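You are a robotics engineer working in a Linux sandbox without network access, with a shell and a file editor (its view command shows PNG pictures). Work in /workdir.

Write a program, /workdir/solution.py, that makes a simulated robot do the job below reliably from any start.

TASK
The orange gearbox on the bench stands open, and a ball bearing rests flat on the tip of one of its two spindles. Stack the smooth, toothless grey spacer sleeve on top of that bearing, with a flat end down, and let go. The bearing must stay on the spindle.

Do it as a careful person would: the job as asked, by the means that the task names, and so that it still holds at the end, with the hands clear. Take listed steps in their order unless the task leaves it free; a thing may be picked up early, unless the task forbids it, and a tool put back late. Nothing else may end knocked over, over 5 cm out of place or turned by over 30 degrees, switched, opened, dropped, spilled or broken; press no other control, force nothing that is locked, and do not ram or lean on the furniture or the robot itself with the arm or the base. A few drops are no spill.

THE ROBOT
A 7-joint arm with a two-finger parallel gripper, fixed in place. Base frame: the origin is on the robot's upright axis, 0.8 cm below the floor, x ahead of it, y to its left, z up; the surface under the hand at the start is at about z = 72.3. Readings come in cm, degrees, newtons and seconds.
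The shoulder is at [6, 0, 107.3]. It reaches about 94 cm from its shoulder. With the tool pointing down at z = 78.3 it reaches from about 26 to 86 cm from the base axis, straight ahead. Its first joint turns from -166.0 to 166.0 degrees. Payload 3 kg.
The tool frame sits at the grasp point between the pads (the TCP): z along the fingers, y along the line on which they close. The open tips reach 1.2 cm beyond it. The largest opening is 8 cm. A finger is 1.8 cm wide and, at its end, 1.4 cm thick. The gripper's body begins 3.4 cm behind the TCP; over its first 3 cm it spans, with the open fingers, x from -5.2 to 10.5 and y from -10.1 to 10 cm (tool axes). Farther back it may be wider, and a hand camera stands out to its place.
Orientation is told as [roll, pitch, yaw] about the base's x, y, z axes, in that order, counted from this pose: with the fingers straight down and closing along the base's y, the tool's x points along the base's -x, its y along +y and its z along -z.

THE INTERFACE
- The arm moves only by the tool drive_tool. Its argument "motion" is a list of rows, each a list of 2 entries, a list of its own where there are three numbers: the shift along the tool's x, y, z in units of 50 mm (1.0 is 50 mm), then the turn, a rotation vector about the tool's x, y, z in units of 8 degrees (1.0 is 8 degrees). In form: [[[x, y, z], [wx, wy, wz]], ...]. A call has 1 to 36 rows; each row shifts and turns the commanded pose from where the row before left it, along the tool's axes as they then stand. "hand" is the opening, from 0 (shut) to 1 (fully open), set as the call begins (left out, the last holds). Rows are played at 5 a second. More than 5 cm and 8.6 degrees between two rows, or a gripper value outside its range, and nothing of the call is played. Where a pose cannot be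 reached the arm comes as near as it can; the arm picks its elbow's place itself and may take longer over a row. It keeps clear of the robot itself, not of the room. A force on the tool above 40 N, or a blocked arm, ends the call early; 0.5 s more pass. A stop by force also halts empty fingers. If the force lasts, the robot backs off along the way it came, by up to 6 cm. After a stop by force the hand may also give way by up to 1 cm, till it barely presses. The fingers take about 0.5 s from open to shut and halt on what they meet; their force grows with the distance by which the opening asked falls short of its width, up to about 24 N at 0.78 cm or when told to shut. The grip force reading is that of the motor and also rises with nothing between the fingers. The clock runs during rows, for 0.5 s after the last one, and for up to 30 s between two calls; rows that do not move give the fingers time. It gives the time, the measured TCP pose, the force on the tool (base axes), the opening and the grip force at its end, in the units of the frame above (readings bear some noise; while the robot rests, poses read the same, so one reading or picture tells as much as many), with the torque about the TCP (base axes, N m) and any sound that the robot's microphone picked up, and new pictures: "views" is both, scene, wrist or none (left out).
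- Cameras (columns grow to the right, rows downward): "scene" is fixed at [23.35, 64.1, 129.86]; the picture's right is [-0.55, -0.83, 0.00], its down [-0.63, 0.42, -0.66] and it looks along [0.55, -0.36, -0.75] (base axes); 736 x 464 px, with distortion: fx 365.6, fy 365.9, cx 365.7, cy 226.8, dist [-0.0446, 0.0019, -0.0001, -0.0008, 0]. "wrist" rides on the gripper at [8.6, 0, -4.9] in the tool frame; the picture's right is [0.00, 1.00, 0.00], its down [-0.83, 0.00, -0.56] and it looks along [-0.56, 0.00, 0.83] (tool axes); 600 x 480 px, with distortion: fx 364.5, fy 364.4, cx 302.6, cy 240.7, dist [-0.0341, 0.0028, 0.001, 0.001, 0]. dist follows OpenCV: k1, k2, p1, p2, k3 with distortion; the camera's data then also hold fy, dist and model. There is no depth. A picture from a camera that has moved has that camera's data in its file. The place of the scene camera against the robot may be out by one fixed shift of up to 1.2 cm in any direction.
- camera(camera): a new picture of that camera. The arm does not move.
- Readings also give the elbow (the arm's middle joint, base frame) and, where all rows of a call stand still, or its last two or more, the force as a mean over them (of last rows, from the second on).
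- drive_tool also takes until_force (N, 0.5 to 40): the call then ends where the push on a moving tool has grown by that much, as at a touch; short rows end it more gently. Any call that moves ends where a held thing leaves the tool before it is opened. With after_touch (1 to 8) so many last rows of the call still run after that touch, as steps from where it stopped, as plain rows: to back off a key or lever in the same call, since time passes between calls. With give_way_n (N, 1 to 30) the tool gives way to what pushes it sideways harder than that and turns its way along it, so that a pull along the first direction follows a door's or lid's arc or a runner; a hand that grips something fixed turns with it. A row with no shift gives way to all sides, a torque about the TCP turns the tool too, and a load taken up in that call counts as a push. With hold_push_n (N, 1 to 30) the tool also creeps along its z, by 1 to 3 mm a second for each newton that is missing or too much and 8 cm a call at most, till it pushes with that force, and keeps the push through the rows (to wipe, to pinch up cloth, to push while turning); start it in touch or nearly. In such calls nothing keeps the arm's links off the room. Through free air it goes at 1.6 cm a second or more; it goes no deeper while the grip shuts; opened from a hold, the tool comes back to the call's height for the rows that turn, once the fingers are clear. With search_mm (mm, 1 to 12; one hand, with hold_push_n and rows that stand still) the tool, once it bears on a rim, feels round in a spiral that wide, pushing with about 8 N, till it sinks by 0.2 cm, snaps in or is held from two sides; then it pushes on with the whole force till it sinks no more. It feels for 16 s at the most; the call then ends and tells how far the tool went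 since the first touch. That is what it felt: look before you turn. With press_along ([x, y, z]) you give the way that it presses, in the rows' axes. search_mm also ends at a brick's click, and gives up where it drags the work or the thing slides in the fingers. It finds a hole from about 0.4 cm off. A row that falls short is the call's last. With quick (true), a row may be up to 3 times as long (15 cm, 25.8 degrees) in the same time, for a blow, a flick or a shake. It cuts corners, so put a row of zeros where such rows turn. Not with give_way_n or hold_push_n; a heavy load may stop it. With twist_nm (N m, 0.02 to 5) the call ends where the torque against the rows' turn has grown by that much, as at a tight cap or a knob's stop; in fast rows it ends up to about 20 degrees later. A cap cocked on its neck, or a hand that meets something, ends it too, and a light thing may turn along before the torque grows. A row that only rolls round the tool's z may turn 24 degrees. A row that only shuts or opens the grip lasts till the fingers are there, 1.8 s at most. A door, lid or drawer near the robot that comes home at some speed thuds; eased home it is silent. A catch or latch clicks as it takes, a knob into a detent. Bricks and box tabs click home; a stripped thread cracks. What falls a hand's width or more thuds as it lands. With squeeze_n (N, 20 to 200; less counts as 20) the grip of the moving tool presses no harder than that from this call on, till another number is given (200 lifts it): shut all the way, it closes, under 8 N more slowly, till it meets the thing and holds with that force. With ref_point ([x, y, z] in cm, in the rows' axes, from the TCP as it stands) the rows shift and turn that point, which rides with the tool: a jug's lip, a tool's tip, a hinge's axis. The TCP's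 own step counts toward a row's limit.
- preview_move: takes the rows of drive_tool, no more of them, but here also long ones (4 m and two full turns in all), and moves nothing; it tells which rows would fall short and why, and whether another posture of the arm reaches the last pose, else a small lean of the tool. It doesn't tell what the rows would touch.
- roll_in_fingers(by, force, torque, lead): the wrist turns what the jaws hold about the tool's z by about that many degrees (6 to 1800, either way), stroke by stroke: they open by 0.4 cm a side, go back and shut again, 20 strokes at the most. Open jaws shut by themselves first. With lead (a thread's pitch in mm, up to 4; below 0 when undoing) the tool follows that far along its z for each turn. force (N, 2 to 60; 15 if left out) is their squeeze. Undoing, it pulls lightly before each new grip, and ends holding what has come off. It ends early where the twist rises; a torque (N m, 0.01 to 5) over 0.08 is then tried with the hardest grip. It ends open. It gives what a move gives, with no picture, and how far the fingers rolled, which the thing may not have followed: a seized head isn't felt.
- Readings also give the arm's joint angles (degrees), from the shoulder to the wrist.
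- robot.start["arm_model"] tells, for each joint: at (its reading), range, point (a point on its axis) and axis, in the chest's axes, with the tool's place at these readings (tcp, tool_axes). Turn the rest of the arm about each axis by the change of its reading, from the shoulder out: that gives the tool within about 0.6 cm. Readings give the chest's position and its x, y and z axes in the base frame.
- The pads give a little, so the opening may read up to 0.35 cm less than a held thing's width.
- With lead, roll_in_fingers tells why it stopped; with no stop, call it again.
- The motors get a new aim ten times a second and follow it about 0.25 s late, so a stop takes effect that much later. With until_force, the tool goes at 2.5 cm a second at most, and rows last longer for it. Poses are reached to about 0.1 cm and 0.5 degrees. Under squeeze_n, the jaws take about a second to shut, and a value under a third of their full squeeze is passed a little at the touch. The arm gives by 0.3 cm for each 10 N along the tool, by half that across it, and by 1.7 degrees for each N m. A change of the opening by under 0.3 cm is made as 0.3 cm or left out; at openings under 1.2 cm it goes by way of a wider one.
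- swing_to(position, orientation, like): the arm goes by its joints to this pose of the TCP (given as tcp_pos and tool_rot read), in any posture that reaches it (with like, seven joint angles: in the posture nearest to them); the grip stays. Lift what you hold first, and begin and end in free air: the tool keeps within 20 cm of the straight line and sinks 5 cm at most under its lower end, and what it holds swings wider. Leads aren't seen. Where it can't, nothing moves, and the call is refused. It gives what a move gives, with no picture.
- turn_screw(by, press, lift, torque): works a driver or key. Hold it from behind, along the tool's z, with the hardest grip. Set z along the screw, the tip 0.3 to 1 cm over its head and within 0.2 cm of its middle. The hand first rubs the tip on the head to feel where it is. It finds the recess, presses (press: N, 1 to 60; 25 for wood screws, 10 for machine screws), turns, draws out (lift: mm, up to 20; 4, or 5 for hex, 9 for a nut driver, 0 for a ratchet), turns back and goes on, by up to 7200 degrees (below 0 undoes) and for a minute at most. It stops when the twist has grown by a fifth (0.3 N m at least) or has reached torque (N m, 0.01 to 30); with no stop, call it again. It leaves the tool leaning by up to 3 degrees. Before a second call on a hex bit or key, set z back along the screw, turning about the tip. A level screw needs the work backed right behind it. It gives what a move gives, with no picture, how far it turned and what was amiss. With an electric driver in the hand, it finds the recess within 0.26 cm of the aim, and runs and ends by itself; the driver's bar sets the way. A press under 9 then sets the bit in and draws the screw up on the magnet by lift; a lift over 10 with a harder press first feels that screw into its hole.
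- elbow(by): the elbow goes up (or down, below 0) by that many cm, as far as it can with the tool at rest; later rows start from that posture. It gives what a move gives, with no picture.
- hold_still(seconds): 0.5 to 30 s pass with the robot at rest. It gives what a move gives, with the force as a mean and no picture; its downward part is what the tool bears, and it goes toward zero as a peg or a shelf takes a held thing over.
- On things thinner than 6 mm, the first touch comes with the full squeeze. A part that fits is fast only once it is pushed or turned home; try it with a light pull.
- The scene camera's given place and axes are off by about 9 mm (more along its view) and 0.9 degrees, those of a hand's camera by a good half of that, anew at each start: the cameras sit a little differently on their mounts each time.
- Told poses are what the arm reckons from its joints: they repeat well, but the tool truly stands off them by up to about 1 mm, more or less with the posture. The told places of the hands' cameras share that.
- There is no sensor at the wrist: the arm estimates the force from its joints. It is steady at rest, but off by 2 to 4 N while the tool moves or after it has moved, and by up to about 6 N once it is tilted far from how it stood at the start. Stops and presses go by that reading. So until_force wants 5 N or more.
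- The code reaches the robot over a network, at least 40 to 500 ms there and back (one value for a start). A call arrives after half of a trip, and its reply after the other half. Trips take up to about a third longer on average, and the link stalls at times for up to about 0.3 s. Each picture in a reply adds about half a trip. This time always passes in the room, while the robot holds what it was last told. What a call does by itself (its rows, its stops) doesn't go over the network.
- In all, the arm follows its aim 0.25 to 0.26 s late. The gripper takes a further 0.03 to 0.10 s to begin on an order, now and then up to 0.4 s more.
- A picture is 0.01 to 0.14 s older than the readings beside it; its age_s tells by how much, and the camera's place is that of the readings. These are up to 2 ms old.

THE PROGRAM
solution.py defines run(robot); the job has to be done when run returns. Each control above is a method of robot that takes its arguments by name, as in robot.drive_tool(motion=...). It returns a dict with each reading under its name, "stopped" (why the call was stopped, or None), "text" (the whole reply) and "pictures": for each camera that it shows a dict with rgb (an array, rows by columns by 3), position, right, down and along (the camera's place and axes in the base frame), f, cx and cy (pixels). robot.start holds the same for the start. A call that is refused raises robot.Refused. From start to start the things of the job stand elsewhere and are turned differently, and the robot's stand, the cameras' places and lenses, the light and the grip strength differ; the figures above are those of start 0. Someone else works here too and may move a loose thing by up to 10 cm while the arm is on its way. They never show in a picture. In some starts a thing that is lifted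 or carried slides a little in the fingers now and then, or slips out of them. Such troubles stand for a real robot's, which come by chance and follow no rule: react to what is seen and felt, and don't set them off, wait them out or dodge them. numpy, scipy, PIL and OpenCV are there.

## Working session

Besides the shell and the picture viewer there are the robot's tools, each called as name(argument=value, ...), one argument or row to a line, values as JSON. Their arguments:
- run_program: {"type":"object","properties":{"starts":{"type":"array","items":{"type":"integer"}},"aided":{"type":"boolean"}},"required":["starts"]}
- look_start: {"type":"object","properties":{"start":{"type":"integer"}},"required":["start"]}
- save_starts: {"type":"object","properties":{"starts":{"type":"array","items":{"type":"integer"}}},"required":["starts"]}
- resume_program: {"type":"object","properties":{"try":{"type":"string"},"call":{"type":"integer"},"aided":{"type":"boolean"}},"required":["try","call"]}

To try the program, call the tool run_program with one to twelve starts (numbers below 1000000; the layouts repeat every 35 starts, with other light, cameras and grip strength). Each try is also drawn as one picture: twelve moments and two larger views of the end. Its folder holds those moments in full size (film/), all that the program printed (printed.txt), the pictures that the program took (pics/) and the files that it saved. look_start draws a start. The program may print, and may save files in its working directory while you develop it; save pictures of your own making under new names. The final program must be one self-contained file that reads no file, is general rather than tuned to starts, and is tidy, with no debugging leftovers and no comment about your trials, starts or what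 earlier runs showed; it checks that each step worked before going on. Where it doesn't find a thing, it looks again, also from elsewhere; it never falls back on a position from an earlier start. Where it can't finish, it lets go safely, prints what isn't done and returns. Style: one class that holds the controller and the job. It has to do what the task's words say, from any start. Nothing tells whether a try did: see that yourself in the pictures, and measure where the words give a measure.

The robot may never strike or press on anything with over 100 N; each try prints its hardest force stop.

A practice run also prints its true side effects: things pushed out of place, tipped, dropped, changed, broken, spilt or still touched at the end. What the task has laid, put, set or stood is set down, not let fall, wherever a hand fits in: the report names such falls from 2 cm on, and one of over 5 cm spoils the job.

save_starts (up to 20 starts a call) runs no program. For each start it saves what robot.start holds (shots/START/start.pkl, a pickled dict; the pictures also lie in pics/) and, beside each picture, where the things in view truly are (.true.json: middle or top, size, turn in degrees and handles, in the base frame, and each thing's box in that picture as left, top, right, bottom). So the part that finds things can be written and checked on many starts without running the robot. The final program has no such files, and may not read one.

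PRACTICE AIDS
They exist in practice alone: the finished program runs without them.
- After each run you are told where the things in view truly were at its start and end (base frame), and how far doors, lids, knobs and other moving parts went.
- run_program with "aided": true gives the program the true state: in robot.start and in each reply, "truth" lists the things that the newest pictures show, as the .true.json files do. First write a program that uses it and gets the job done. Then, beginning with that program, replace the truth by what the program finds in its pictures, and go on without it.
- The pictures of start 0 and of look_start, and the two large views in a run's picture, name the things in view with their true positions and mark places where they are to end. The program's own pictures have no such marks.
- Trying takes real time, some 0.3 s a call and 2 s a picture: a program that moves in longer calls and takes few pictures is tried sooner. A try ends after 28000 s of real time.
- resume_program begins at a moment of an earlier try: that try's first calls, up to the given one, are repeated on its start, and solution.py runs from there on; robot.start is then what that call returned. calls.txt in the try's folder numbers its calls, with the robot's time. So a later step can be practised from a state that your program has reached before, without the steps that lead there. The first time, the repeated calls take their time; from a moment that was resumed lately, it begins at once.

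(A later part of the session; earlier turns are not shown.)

View /tmp/wrist0.png

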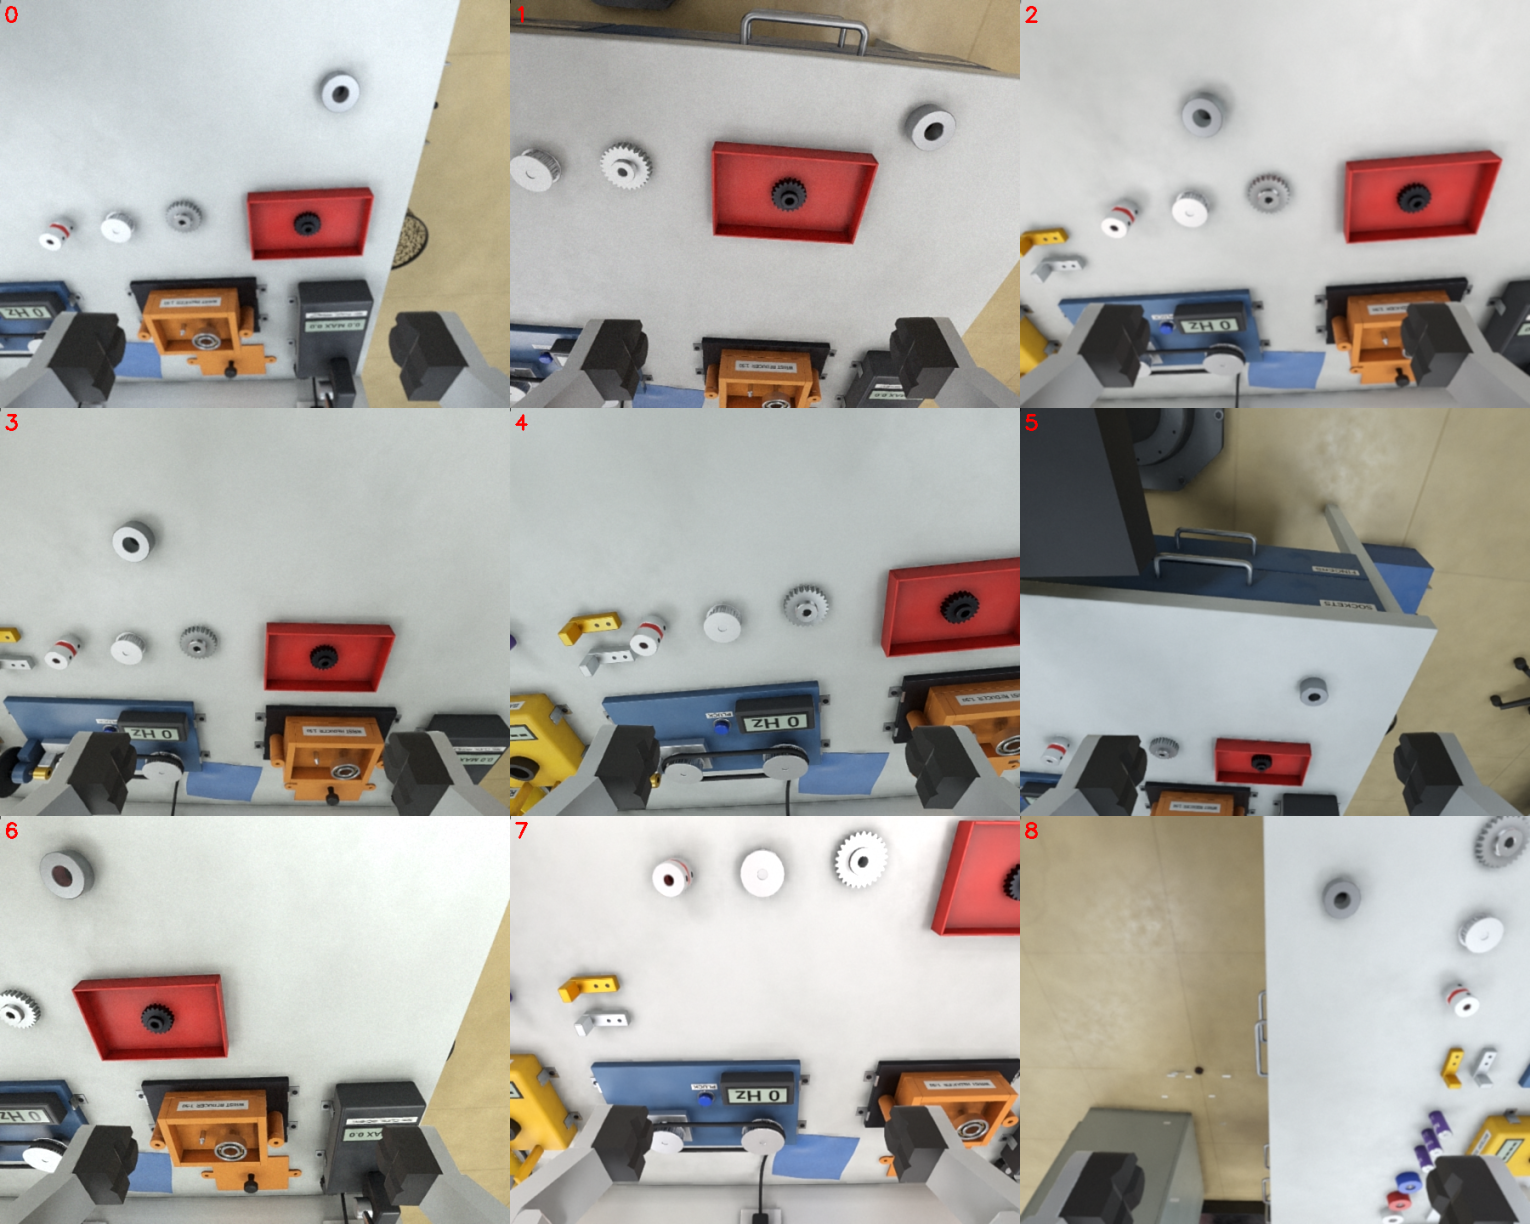

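View /tmp/scene0.png

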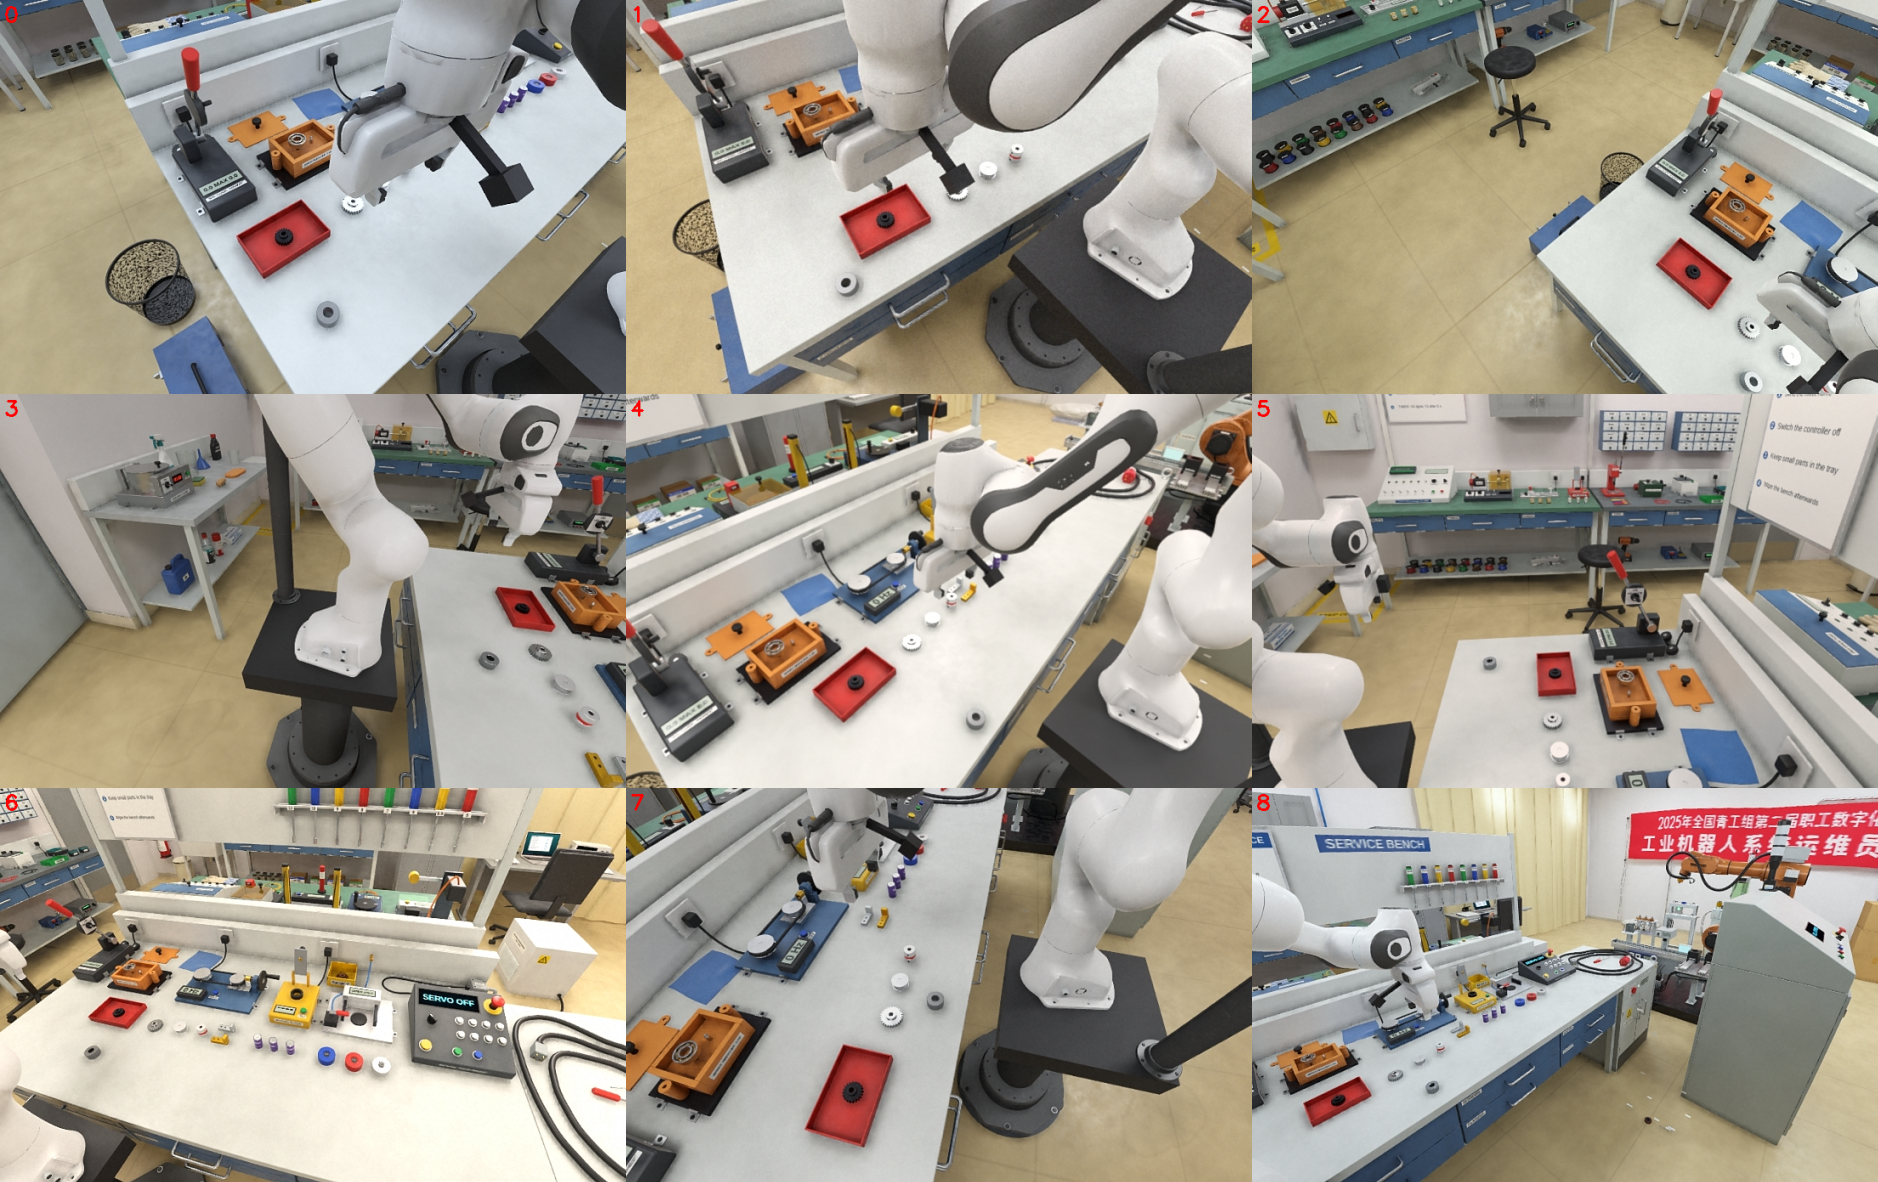

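View /tmp/scene1.png

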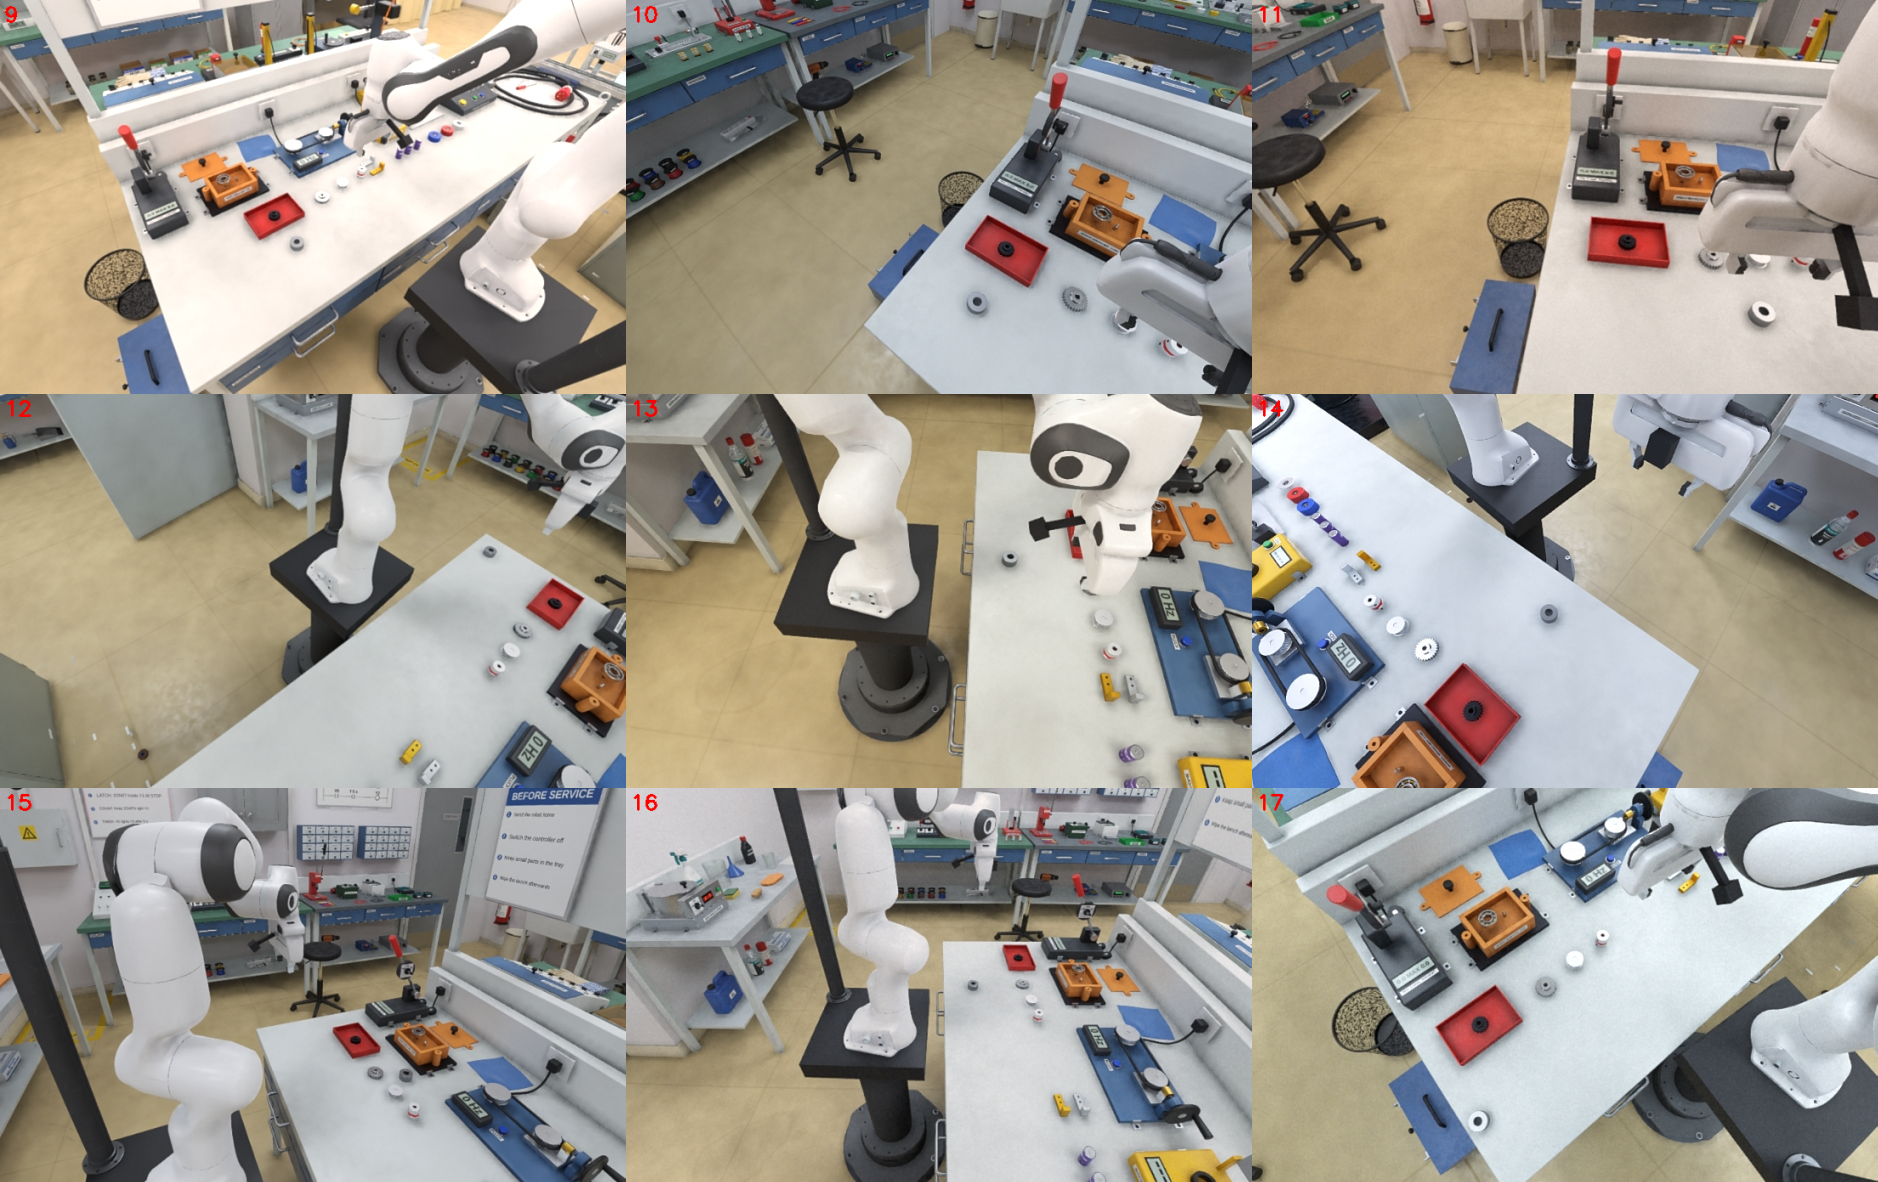

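View /tmp/scene2.png

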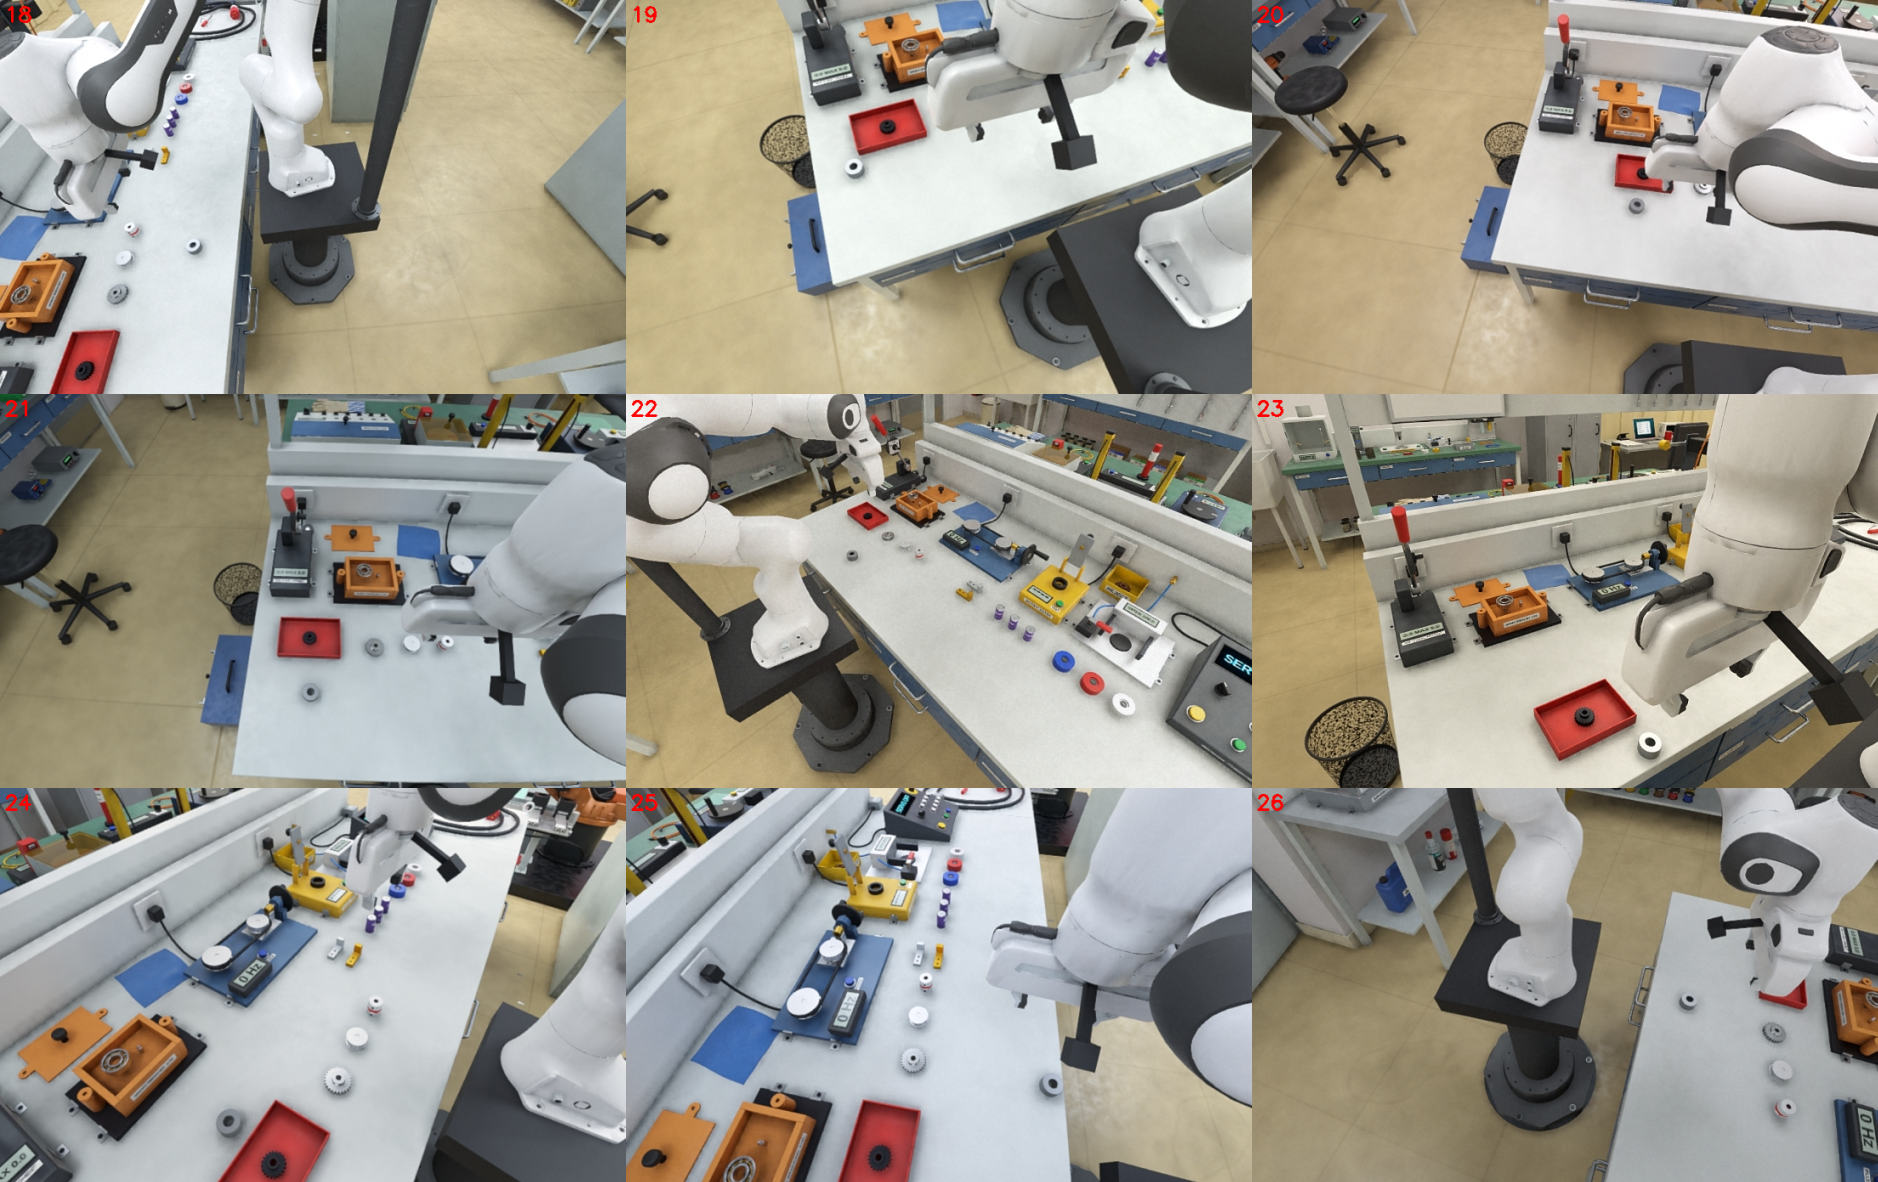

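View /tmp/scene3.png

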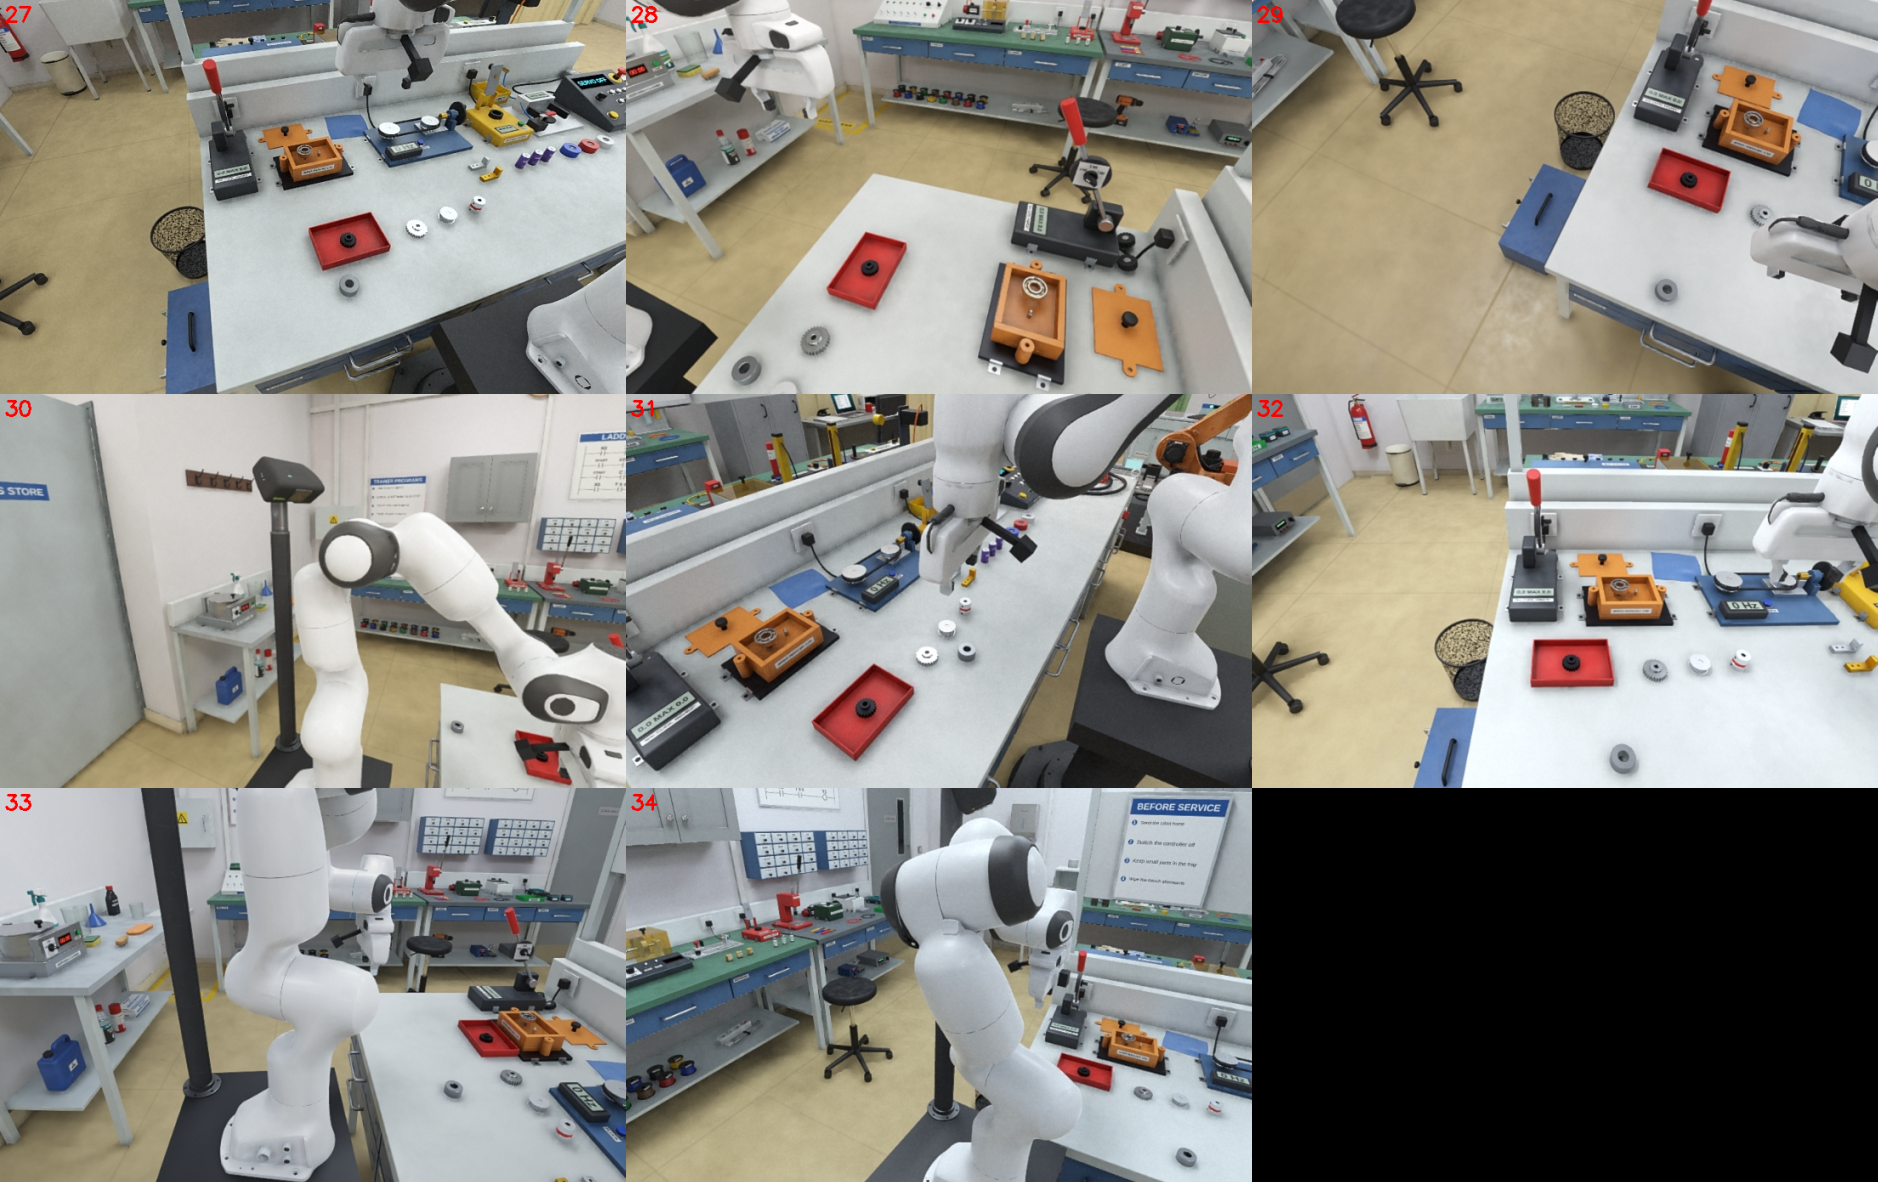

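View /tmp/wrist1.png

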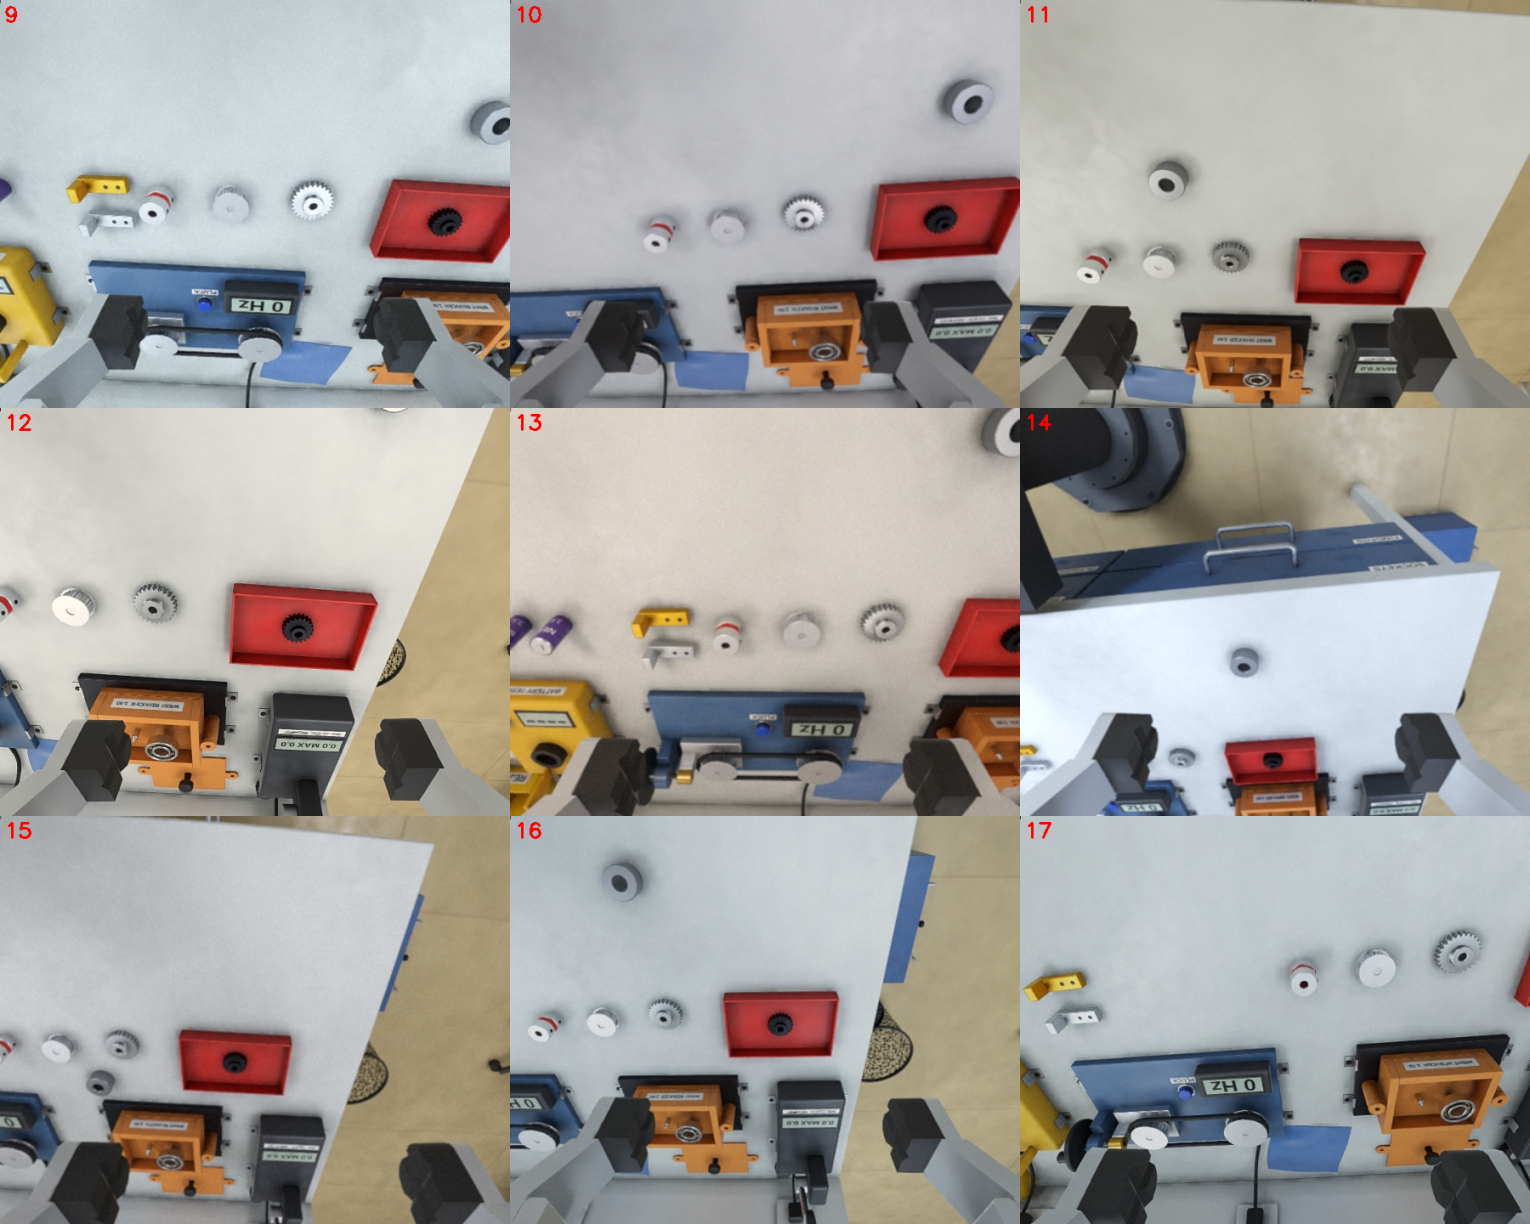

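```bash
cd /workdir; cat > solution.py <<'E'
import numpy as np, pickle
from scipy.spatial.transform import Rotation as Rot
R0=np.diag([-1.,1,-1])
def att(h,t):
    return Rot.from_euler('yz',[t,h-180],degrees=True).as_matrix()@R0
class X:
    def __init__(s,robot):
        s.r=robot; s.last=robot.start; s.log=[robot.start]
        s.p=np.array(s.last['tcp_pos']); s.R=s.rot(); s.h=180; s.t=0
    def rot(s): return Rot.from_euler('xyz',s.last['tool_rot'],degrees=True).as_matrix()@R0
    def go(s,p,h=None,t=None,step=3.,**kw):
        h=s.h if h is None else h; t=s.t if t is None else t
        p=np.array(p,float)
        n=int(max(1,np.ceil(np.linalg.norm(p-s.p)/step),np.ceil(np.hypot(h-s.h,t-s.t)/7)))
        rows=[];p0=s.p.copy()
        for i in range(1,n+1):
            u=i/n; q=p0+(p-p0)*u; R=att(s.h+(h-s.h)*u,s.t+(t-s.t)*u)
            rows.append([(s.R.T@(q-s.p)/5).tolist(),(Rot.from_matrix(s.R.T@R).as_rotvec(degrees=True)/8).tolist()])
            s.p,s.R=q,R
        rows+=[[[0,0,0],[0,0,0]]]*kw.pop('rest',2)
        s.h,s.t=h,t
        while rows:
            k=dict(kw)
            if len(rows)>36: k.pop('views',None)
            s.last=s.r.drive_tool(motion=rows[:36],**k); rows=rows[36:]
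        L=s.last; s.log.append(L)
        print(L['clock'],'cmd',p.round(2),h,t,'err',(np.array(L['tcp_pos'])-p).round(2),Rot.from_matrix(s.rot()@s.R.T).as_rotvec(degrees=True).round(2),'F',L['force'],L['wrist_torque'],'gap',L['finger_gap'],L['gripper_force'],L['joint angles'],L['stopped'])
def run(robot):
    x=X(robot)
    T={t['name']:t for t in robot.start['truth']} if isinstance(robot.start['truth'],list) else None
    print(robot.start['truth'])
    S=np.array(T['twenty-two millimetre bearing spacer']['centre']); B=np.array(T['ball bearing']['centre'])
    tz=S[2]-1.1
    az=np.degrees(np.arctan2(B[1],B[0]-6)); u=np.array([np.cos(np.radians(az)),np.sin(np.radians(az)),0]); Z=np.array([0,0,1.])
    x.go(np.r_[6,0,tz+35]+u*55,360+az,30,views='both')
    print(x.last['text'])
    x.go(B-u*5+Z*16,views='both')
    x.go(B-u*5+Z*6,views='both')
    x.go(B+Z*5,views='both')
    x.go(B-u*12+Z*5,views='both')
    x.go(B-u*25+Z*10)
    azs=np.degrees(np.arctan2(S[1],S[0]-6))
    x.go(S+Z*10,340+azs,views='both')
    x.go(S+Z*4,views='wrist')
    x.go(S+Z*0.8,step=1,views='both')
    x.go(x.p,hand=0,rest=6,views='both')
    print(x.last['text'])
    x.go(S+Z*3,step=1,views='wrist')
    x.go(S+Z*12,step=2)
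    G=B+Z*(0.7+1.9)
    x.go(G-u*6+Z*3,360+az,views='both')
    x.go(G+Z*3,step=1,views='wrist')
    x.go(G+Z*0.6,step=.5,views='both')
    for d in np.arange(0.5,-0.26,-0.05):
        x.go(G+Z*d)
    x.go(x.p,views='both')
    x.go(x.p,hand=0.7,rest=4,views='both')
    x.go(G+Z*6,step=1,views='both')
    x.go(G-u*5+Z*10,step=1,views='both')
    pickle.dump(x.log,open('log.pkl','wb'))
E
```

```text
(no output)
```

run_program(
  starts=[0],
  aided=true,
)

```text
start 0: the program ran to its end; ended at 68 s after 35 calls; force stops 0; side effects: none; picture: runs/003_start0/film.png
truly, at the start (base frame, cm): twenty-two millimetre bearing spacer middle [39.5, 49.9, 73.4], turned -179.0 degrees; ball bearing middle [78.3, 32.0, 79.1], turned -177.0 degrees; reducer pinion middle [58.5, 48.0, 73.6], turned -177.0 degrees; parts tray middle [58.5, 48.0, 73.5], turned -87.0 degrees; new spur gear middle [57.4, 29.9, 73.3], turned -177.0 degrees; twenty-four-tooth timing pulley middle [58.9, 20.0, 73.3], turned -177.0 degrees
truly, at the end (base frame, cm): twenty-two millimetre bearing spacer middle [78.4, 32.1, 80.9], turned 170.0 degrees; ball bearing middle [78.3, 32.0, 79.1], turned -177.0 degrees; click wrench setting dial middle [83.9, 50.9, 93.9], turned to 0.0 degrees (shut 0.0, open 120.0); click wrench middle [82.8, 52.7, 95.7], turned to -0.0 degrees (shut 0.0, open 32.0); new spur gear middle [57.4, 29.9, 73.3], turned -177.0 degrees; twenty-four-tooth timing pulley middle [58.9, 20.0, 73.3], turned -177.0 degrees; shaft coupling middle [59.3, 11.0, 74.3], turned -177.0 degrees; reducer pinion middle [58.5, 48.0, 73.6], turned -177.0 degrees; parts tray middle [58.5, 48.0, 73.5], turned -87.0 degrees; reducer cover middle [97.2, 34.7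, 74.0], turned -87.0 degrees; wiping cloth middle [97.5, 11.4, 72.4], its own corners [[90.8, 19.5, 72.4], [89.4, 5.5, 72.3], [103.7, 3.3, 72.4], [105.3, 17.9, 72.6]], 100% lying open; thumb screw middle [98.5, 50.4, 73.5], turned 179.0 degrees; thumb screw middle [98.7, 58.0, 73.5], turned -174.0 degrees; belt pluck button middle [78.7, -8.2, 74.5], slid to -0.0 (shut 0.0, open 0.4); sockets drawer middle [43.1, 28.7, 60.7], slid to 0.0 (shut 0.0, open 33.6)
truly, parts that move: click wrench setting dial turns from 0 (shut) to 120 (open) degrees: 0 at the start, 0 to 0 on the way, 0 at the end; click wrench turns from 0 (shut) to 32 (open) degrees: -0 at the start, -0 to -0 on the way, -0 at the end; belt pluck button slides from 0 (shut) to 4 (open) mm: -0 at the start, -0 to -0 on the way, -0 at the end; sockets drawer slides from 0 (shut) to 336 (open) mm: 0 at the start, 0 to 0 on the way, 0 at the end; fingers drawer slides from 0 (shut) to 336 (open) mm: 0 at the start, 0 to 0 on the way, 0 at the end
 10.0, -188.0] None
48.5 cmd [78.3  32.   81.85] 383.8741945338565 30 err [0.06 0.   0.08] [0.28 0.01 0.08] F [0.4, -0.4, -1.3] [0.08, 0.28, 0.17] gap 4.16 23.9 [27.5, 53.3, -3.4, 86.9, 11.0, 10.0, -188.0] None
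50.0 cmd [78.3 32.  81.8] 383.8741945338565 30 err [ 0.03 -0.08  0.09] [0.28 0.01 0.08] F [0.3, 0.1, -1.8] [0.03, 0.19, 0.07] gap 4.16 24.1 [27.4, 53.2, -3.4, 87.1, 10.9, 9.9, -188.1] None
51.2 cmd [78.3  32.   81.75] 383.8741945338565 30 err [ 0.05 -0.08  0.08] [0.28 0.01 0.08] F [0.2, -0.6, -1.5] [0.11, 0.17, 0.11] gap 4.16 23.6 [27.4, 53.3, -3.4, 87.0, 10.9, 9.8, -188.1] None
52.4 cmd [78.3 32.  81.7] 383.8741945338565 30 err [ 0.05 -0.08  0.14] [0.28 0.01 0.08] F [0.2, -0.7, -1.5] [0.12, 0.18, 0.11] gap 4.16 24.3 [27.4, 53.3, -3.4, 87.0, 10.9, 9.8, -188.1] None
53.6 cmd [78.3  32.   81.65] 383.8741945338565 30 err [ 0.05 -0.06  0.12] [0.28 0.01 0.08] F [0.7, -0.1, -0.7] [0.02, 0.19, 0.13] gap 4.16 23.7 [27.4, 53.4, -3.3, 86.9, 10.9, 9.8, -188.0] None
54.8 cmd [78.3 32.  81.6] 383.8741945338565 30 err [ 0.03 -0.04  0.12] [0.28 0.01 0.08] F [0.0, 0.4, 0.2] [0.04, 0.08, 0.16] gap 4.16 24.0 [27.4, 53.4, -3.3, 86.9, 10.9, 9.7, -188.0] None
56.0 cmd [78.3  32.   81.55] 383.8741945338565 30 err [ 0.04 -0.04  0.17] [0.28 0.01 0.08] F [-0.1, 0.2, 1.2] [0.04, 0.08, 0.16] gap 4.16 23.8 [27.4, 53.5, -3.3, 86.9, 10.9, 9.8, -188.0] None
57.2 cmd [78.3 32.  81.5] 383.8741945338565 30 err [ 0.04 -0.04  0.22] [0.28 0.01 0.08] F [0.0, 0.3, 1.5] [0.03, 0.07, 0.16] gap 4.16 24.3 [27.4, 53.5, -3.3, 86.9, 10.9, 9.7, -188.0] None
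58.5 cmd [78.3  32.   81.45] 383.8741945338565 30 err [ 0.04 -0.04  0.27] [0.28 0.01 0.08] F [0.0, 0.3, 4.1] [0.03, 0.08, 0.16] gap 4.16 23.8 [27.4, 53.5, -3.3, 86.9, 10.8, 9.7, -188.0] None
59.7 cmd [78.3  32.   81.45] 383.8741945338565 30 err [ 0.04 -0.04  0.27] [0.28 0.01 0.08] F [-0.1, 0.2, 4.0] [0.03, 0.08, 0.16] gap 4.16 24.1 [27.4, 53.5, -3.3, 86.9, 10.8, 9.7, -188.0] None
62.4 cmd [78.3  32.   81.45] 383.8741945338565 30 err [ 0.03 -0.04  0.27] [0.28 0.01 0.08] F [-0.2, 0.2, 1.5] [0.03, 0.08, 0.16] gap 5.54 0.0 [27.4, 53.4, -3.3, 86.9, 10.8, 9.8, -187.9] None
65.0 cmd [78.3 32.  87.7] 383.8741945338565 30 err [ 0.04 -0.01  0.11] [0.28 0.01 0.08] F [0.0, 0.1, -1.6] [0.14, 0.07, -0.07] gap 5.54 0.0 [27.6, 46.3, -3.9, 89.8, 8.9, 14.1, -186.3] None
67.5 cmd [73.73 29.98 91.7 ] 383.8741945338565 30 err [ 0.07 -0.03  0.09] [0.28 0.01 0.08] F [0.9, -0.8, 2.0] [-0.05, 0.3, 0.05] gap 5.54 0.1 [29.7, 34.5, -5.5, 104.2, 11.6, 11.5, -188.6] None
```

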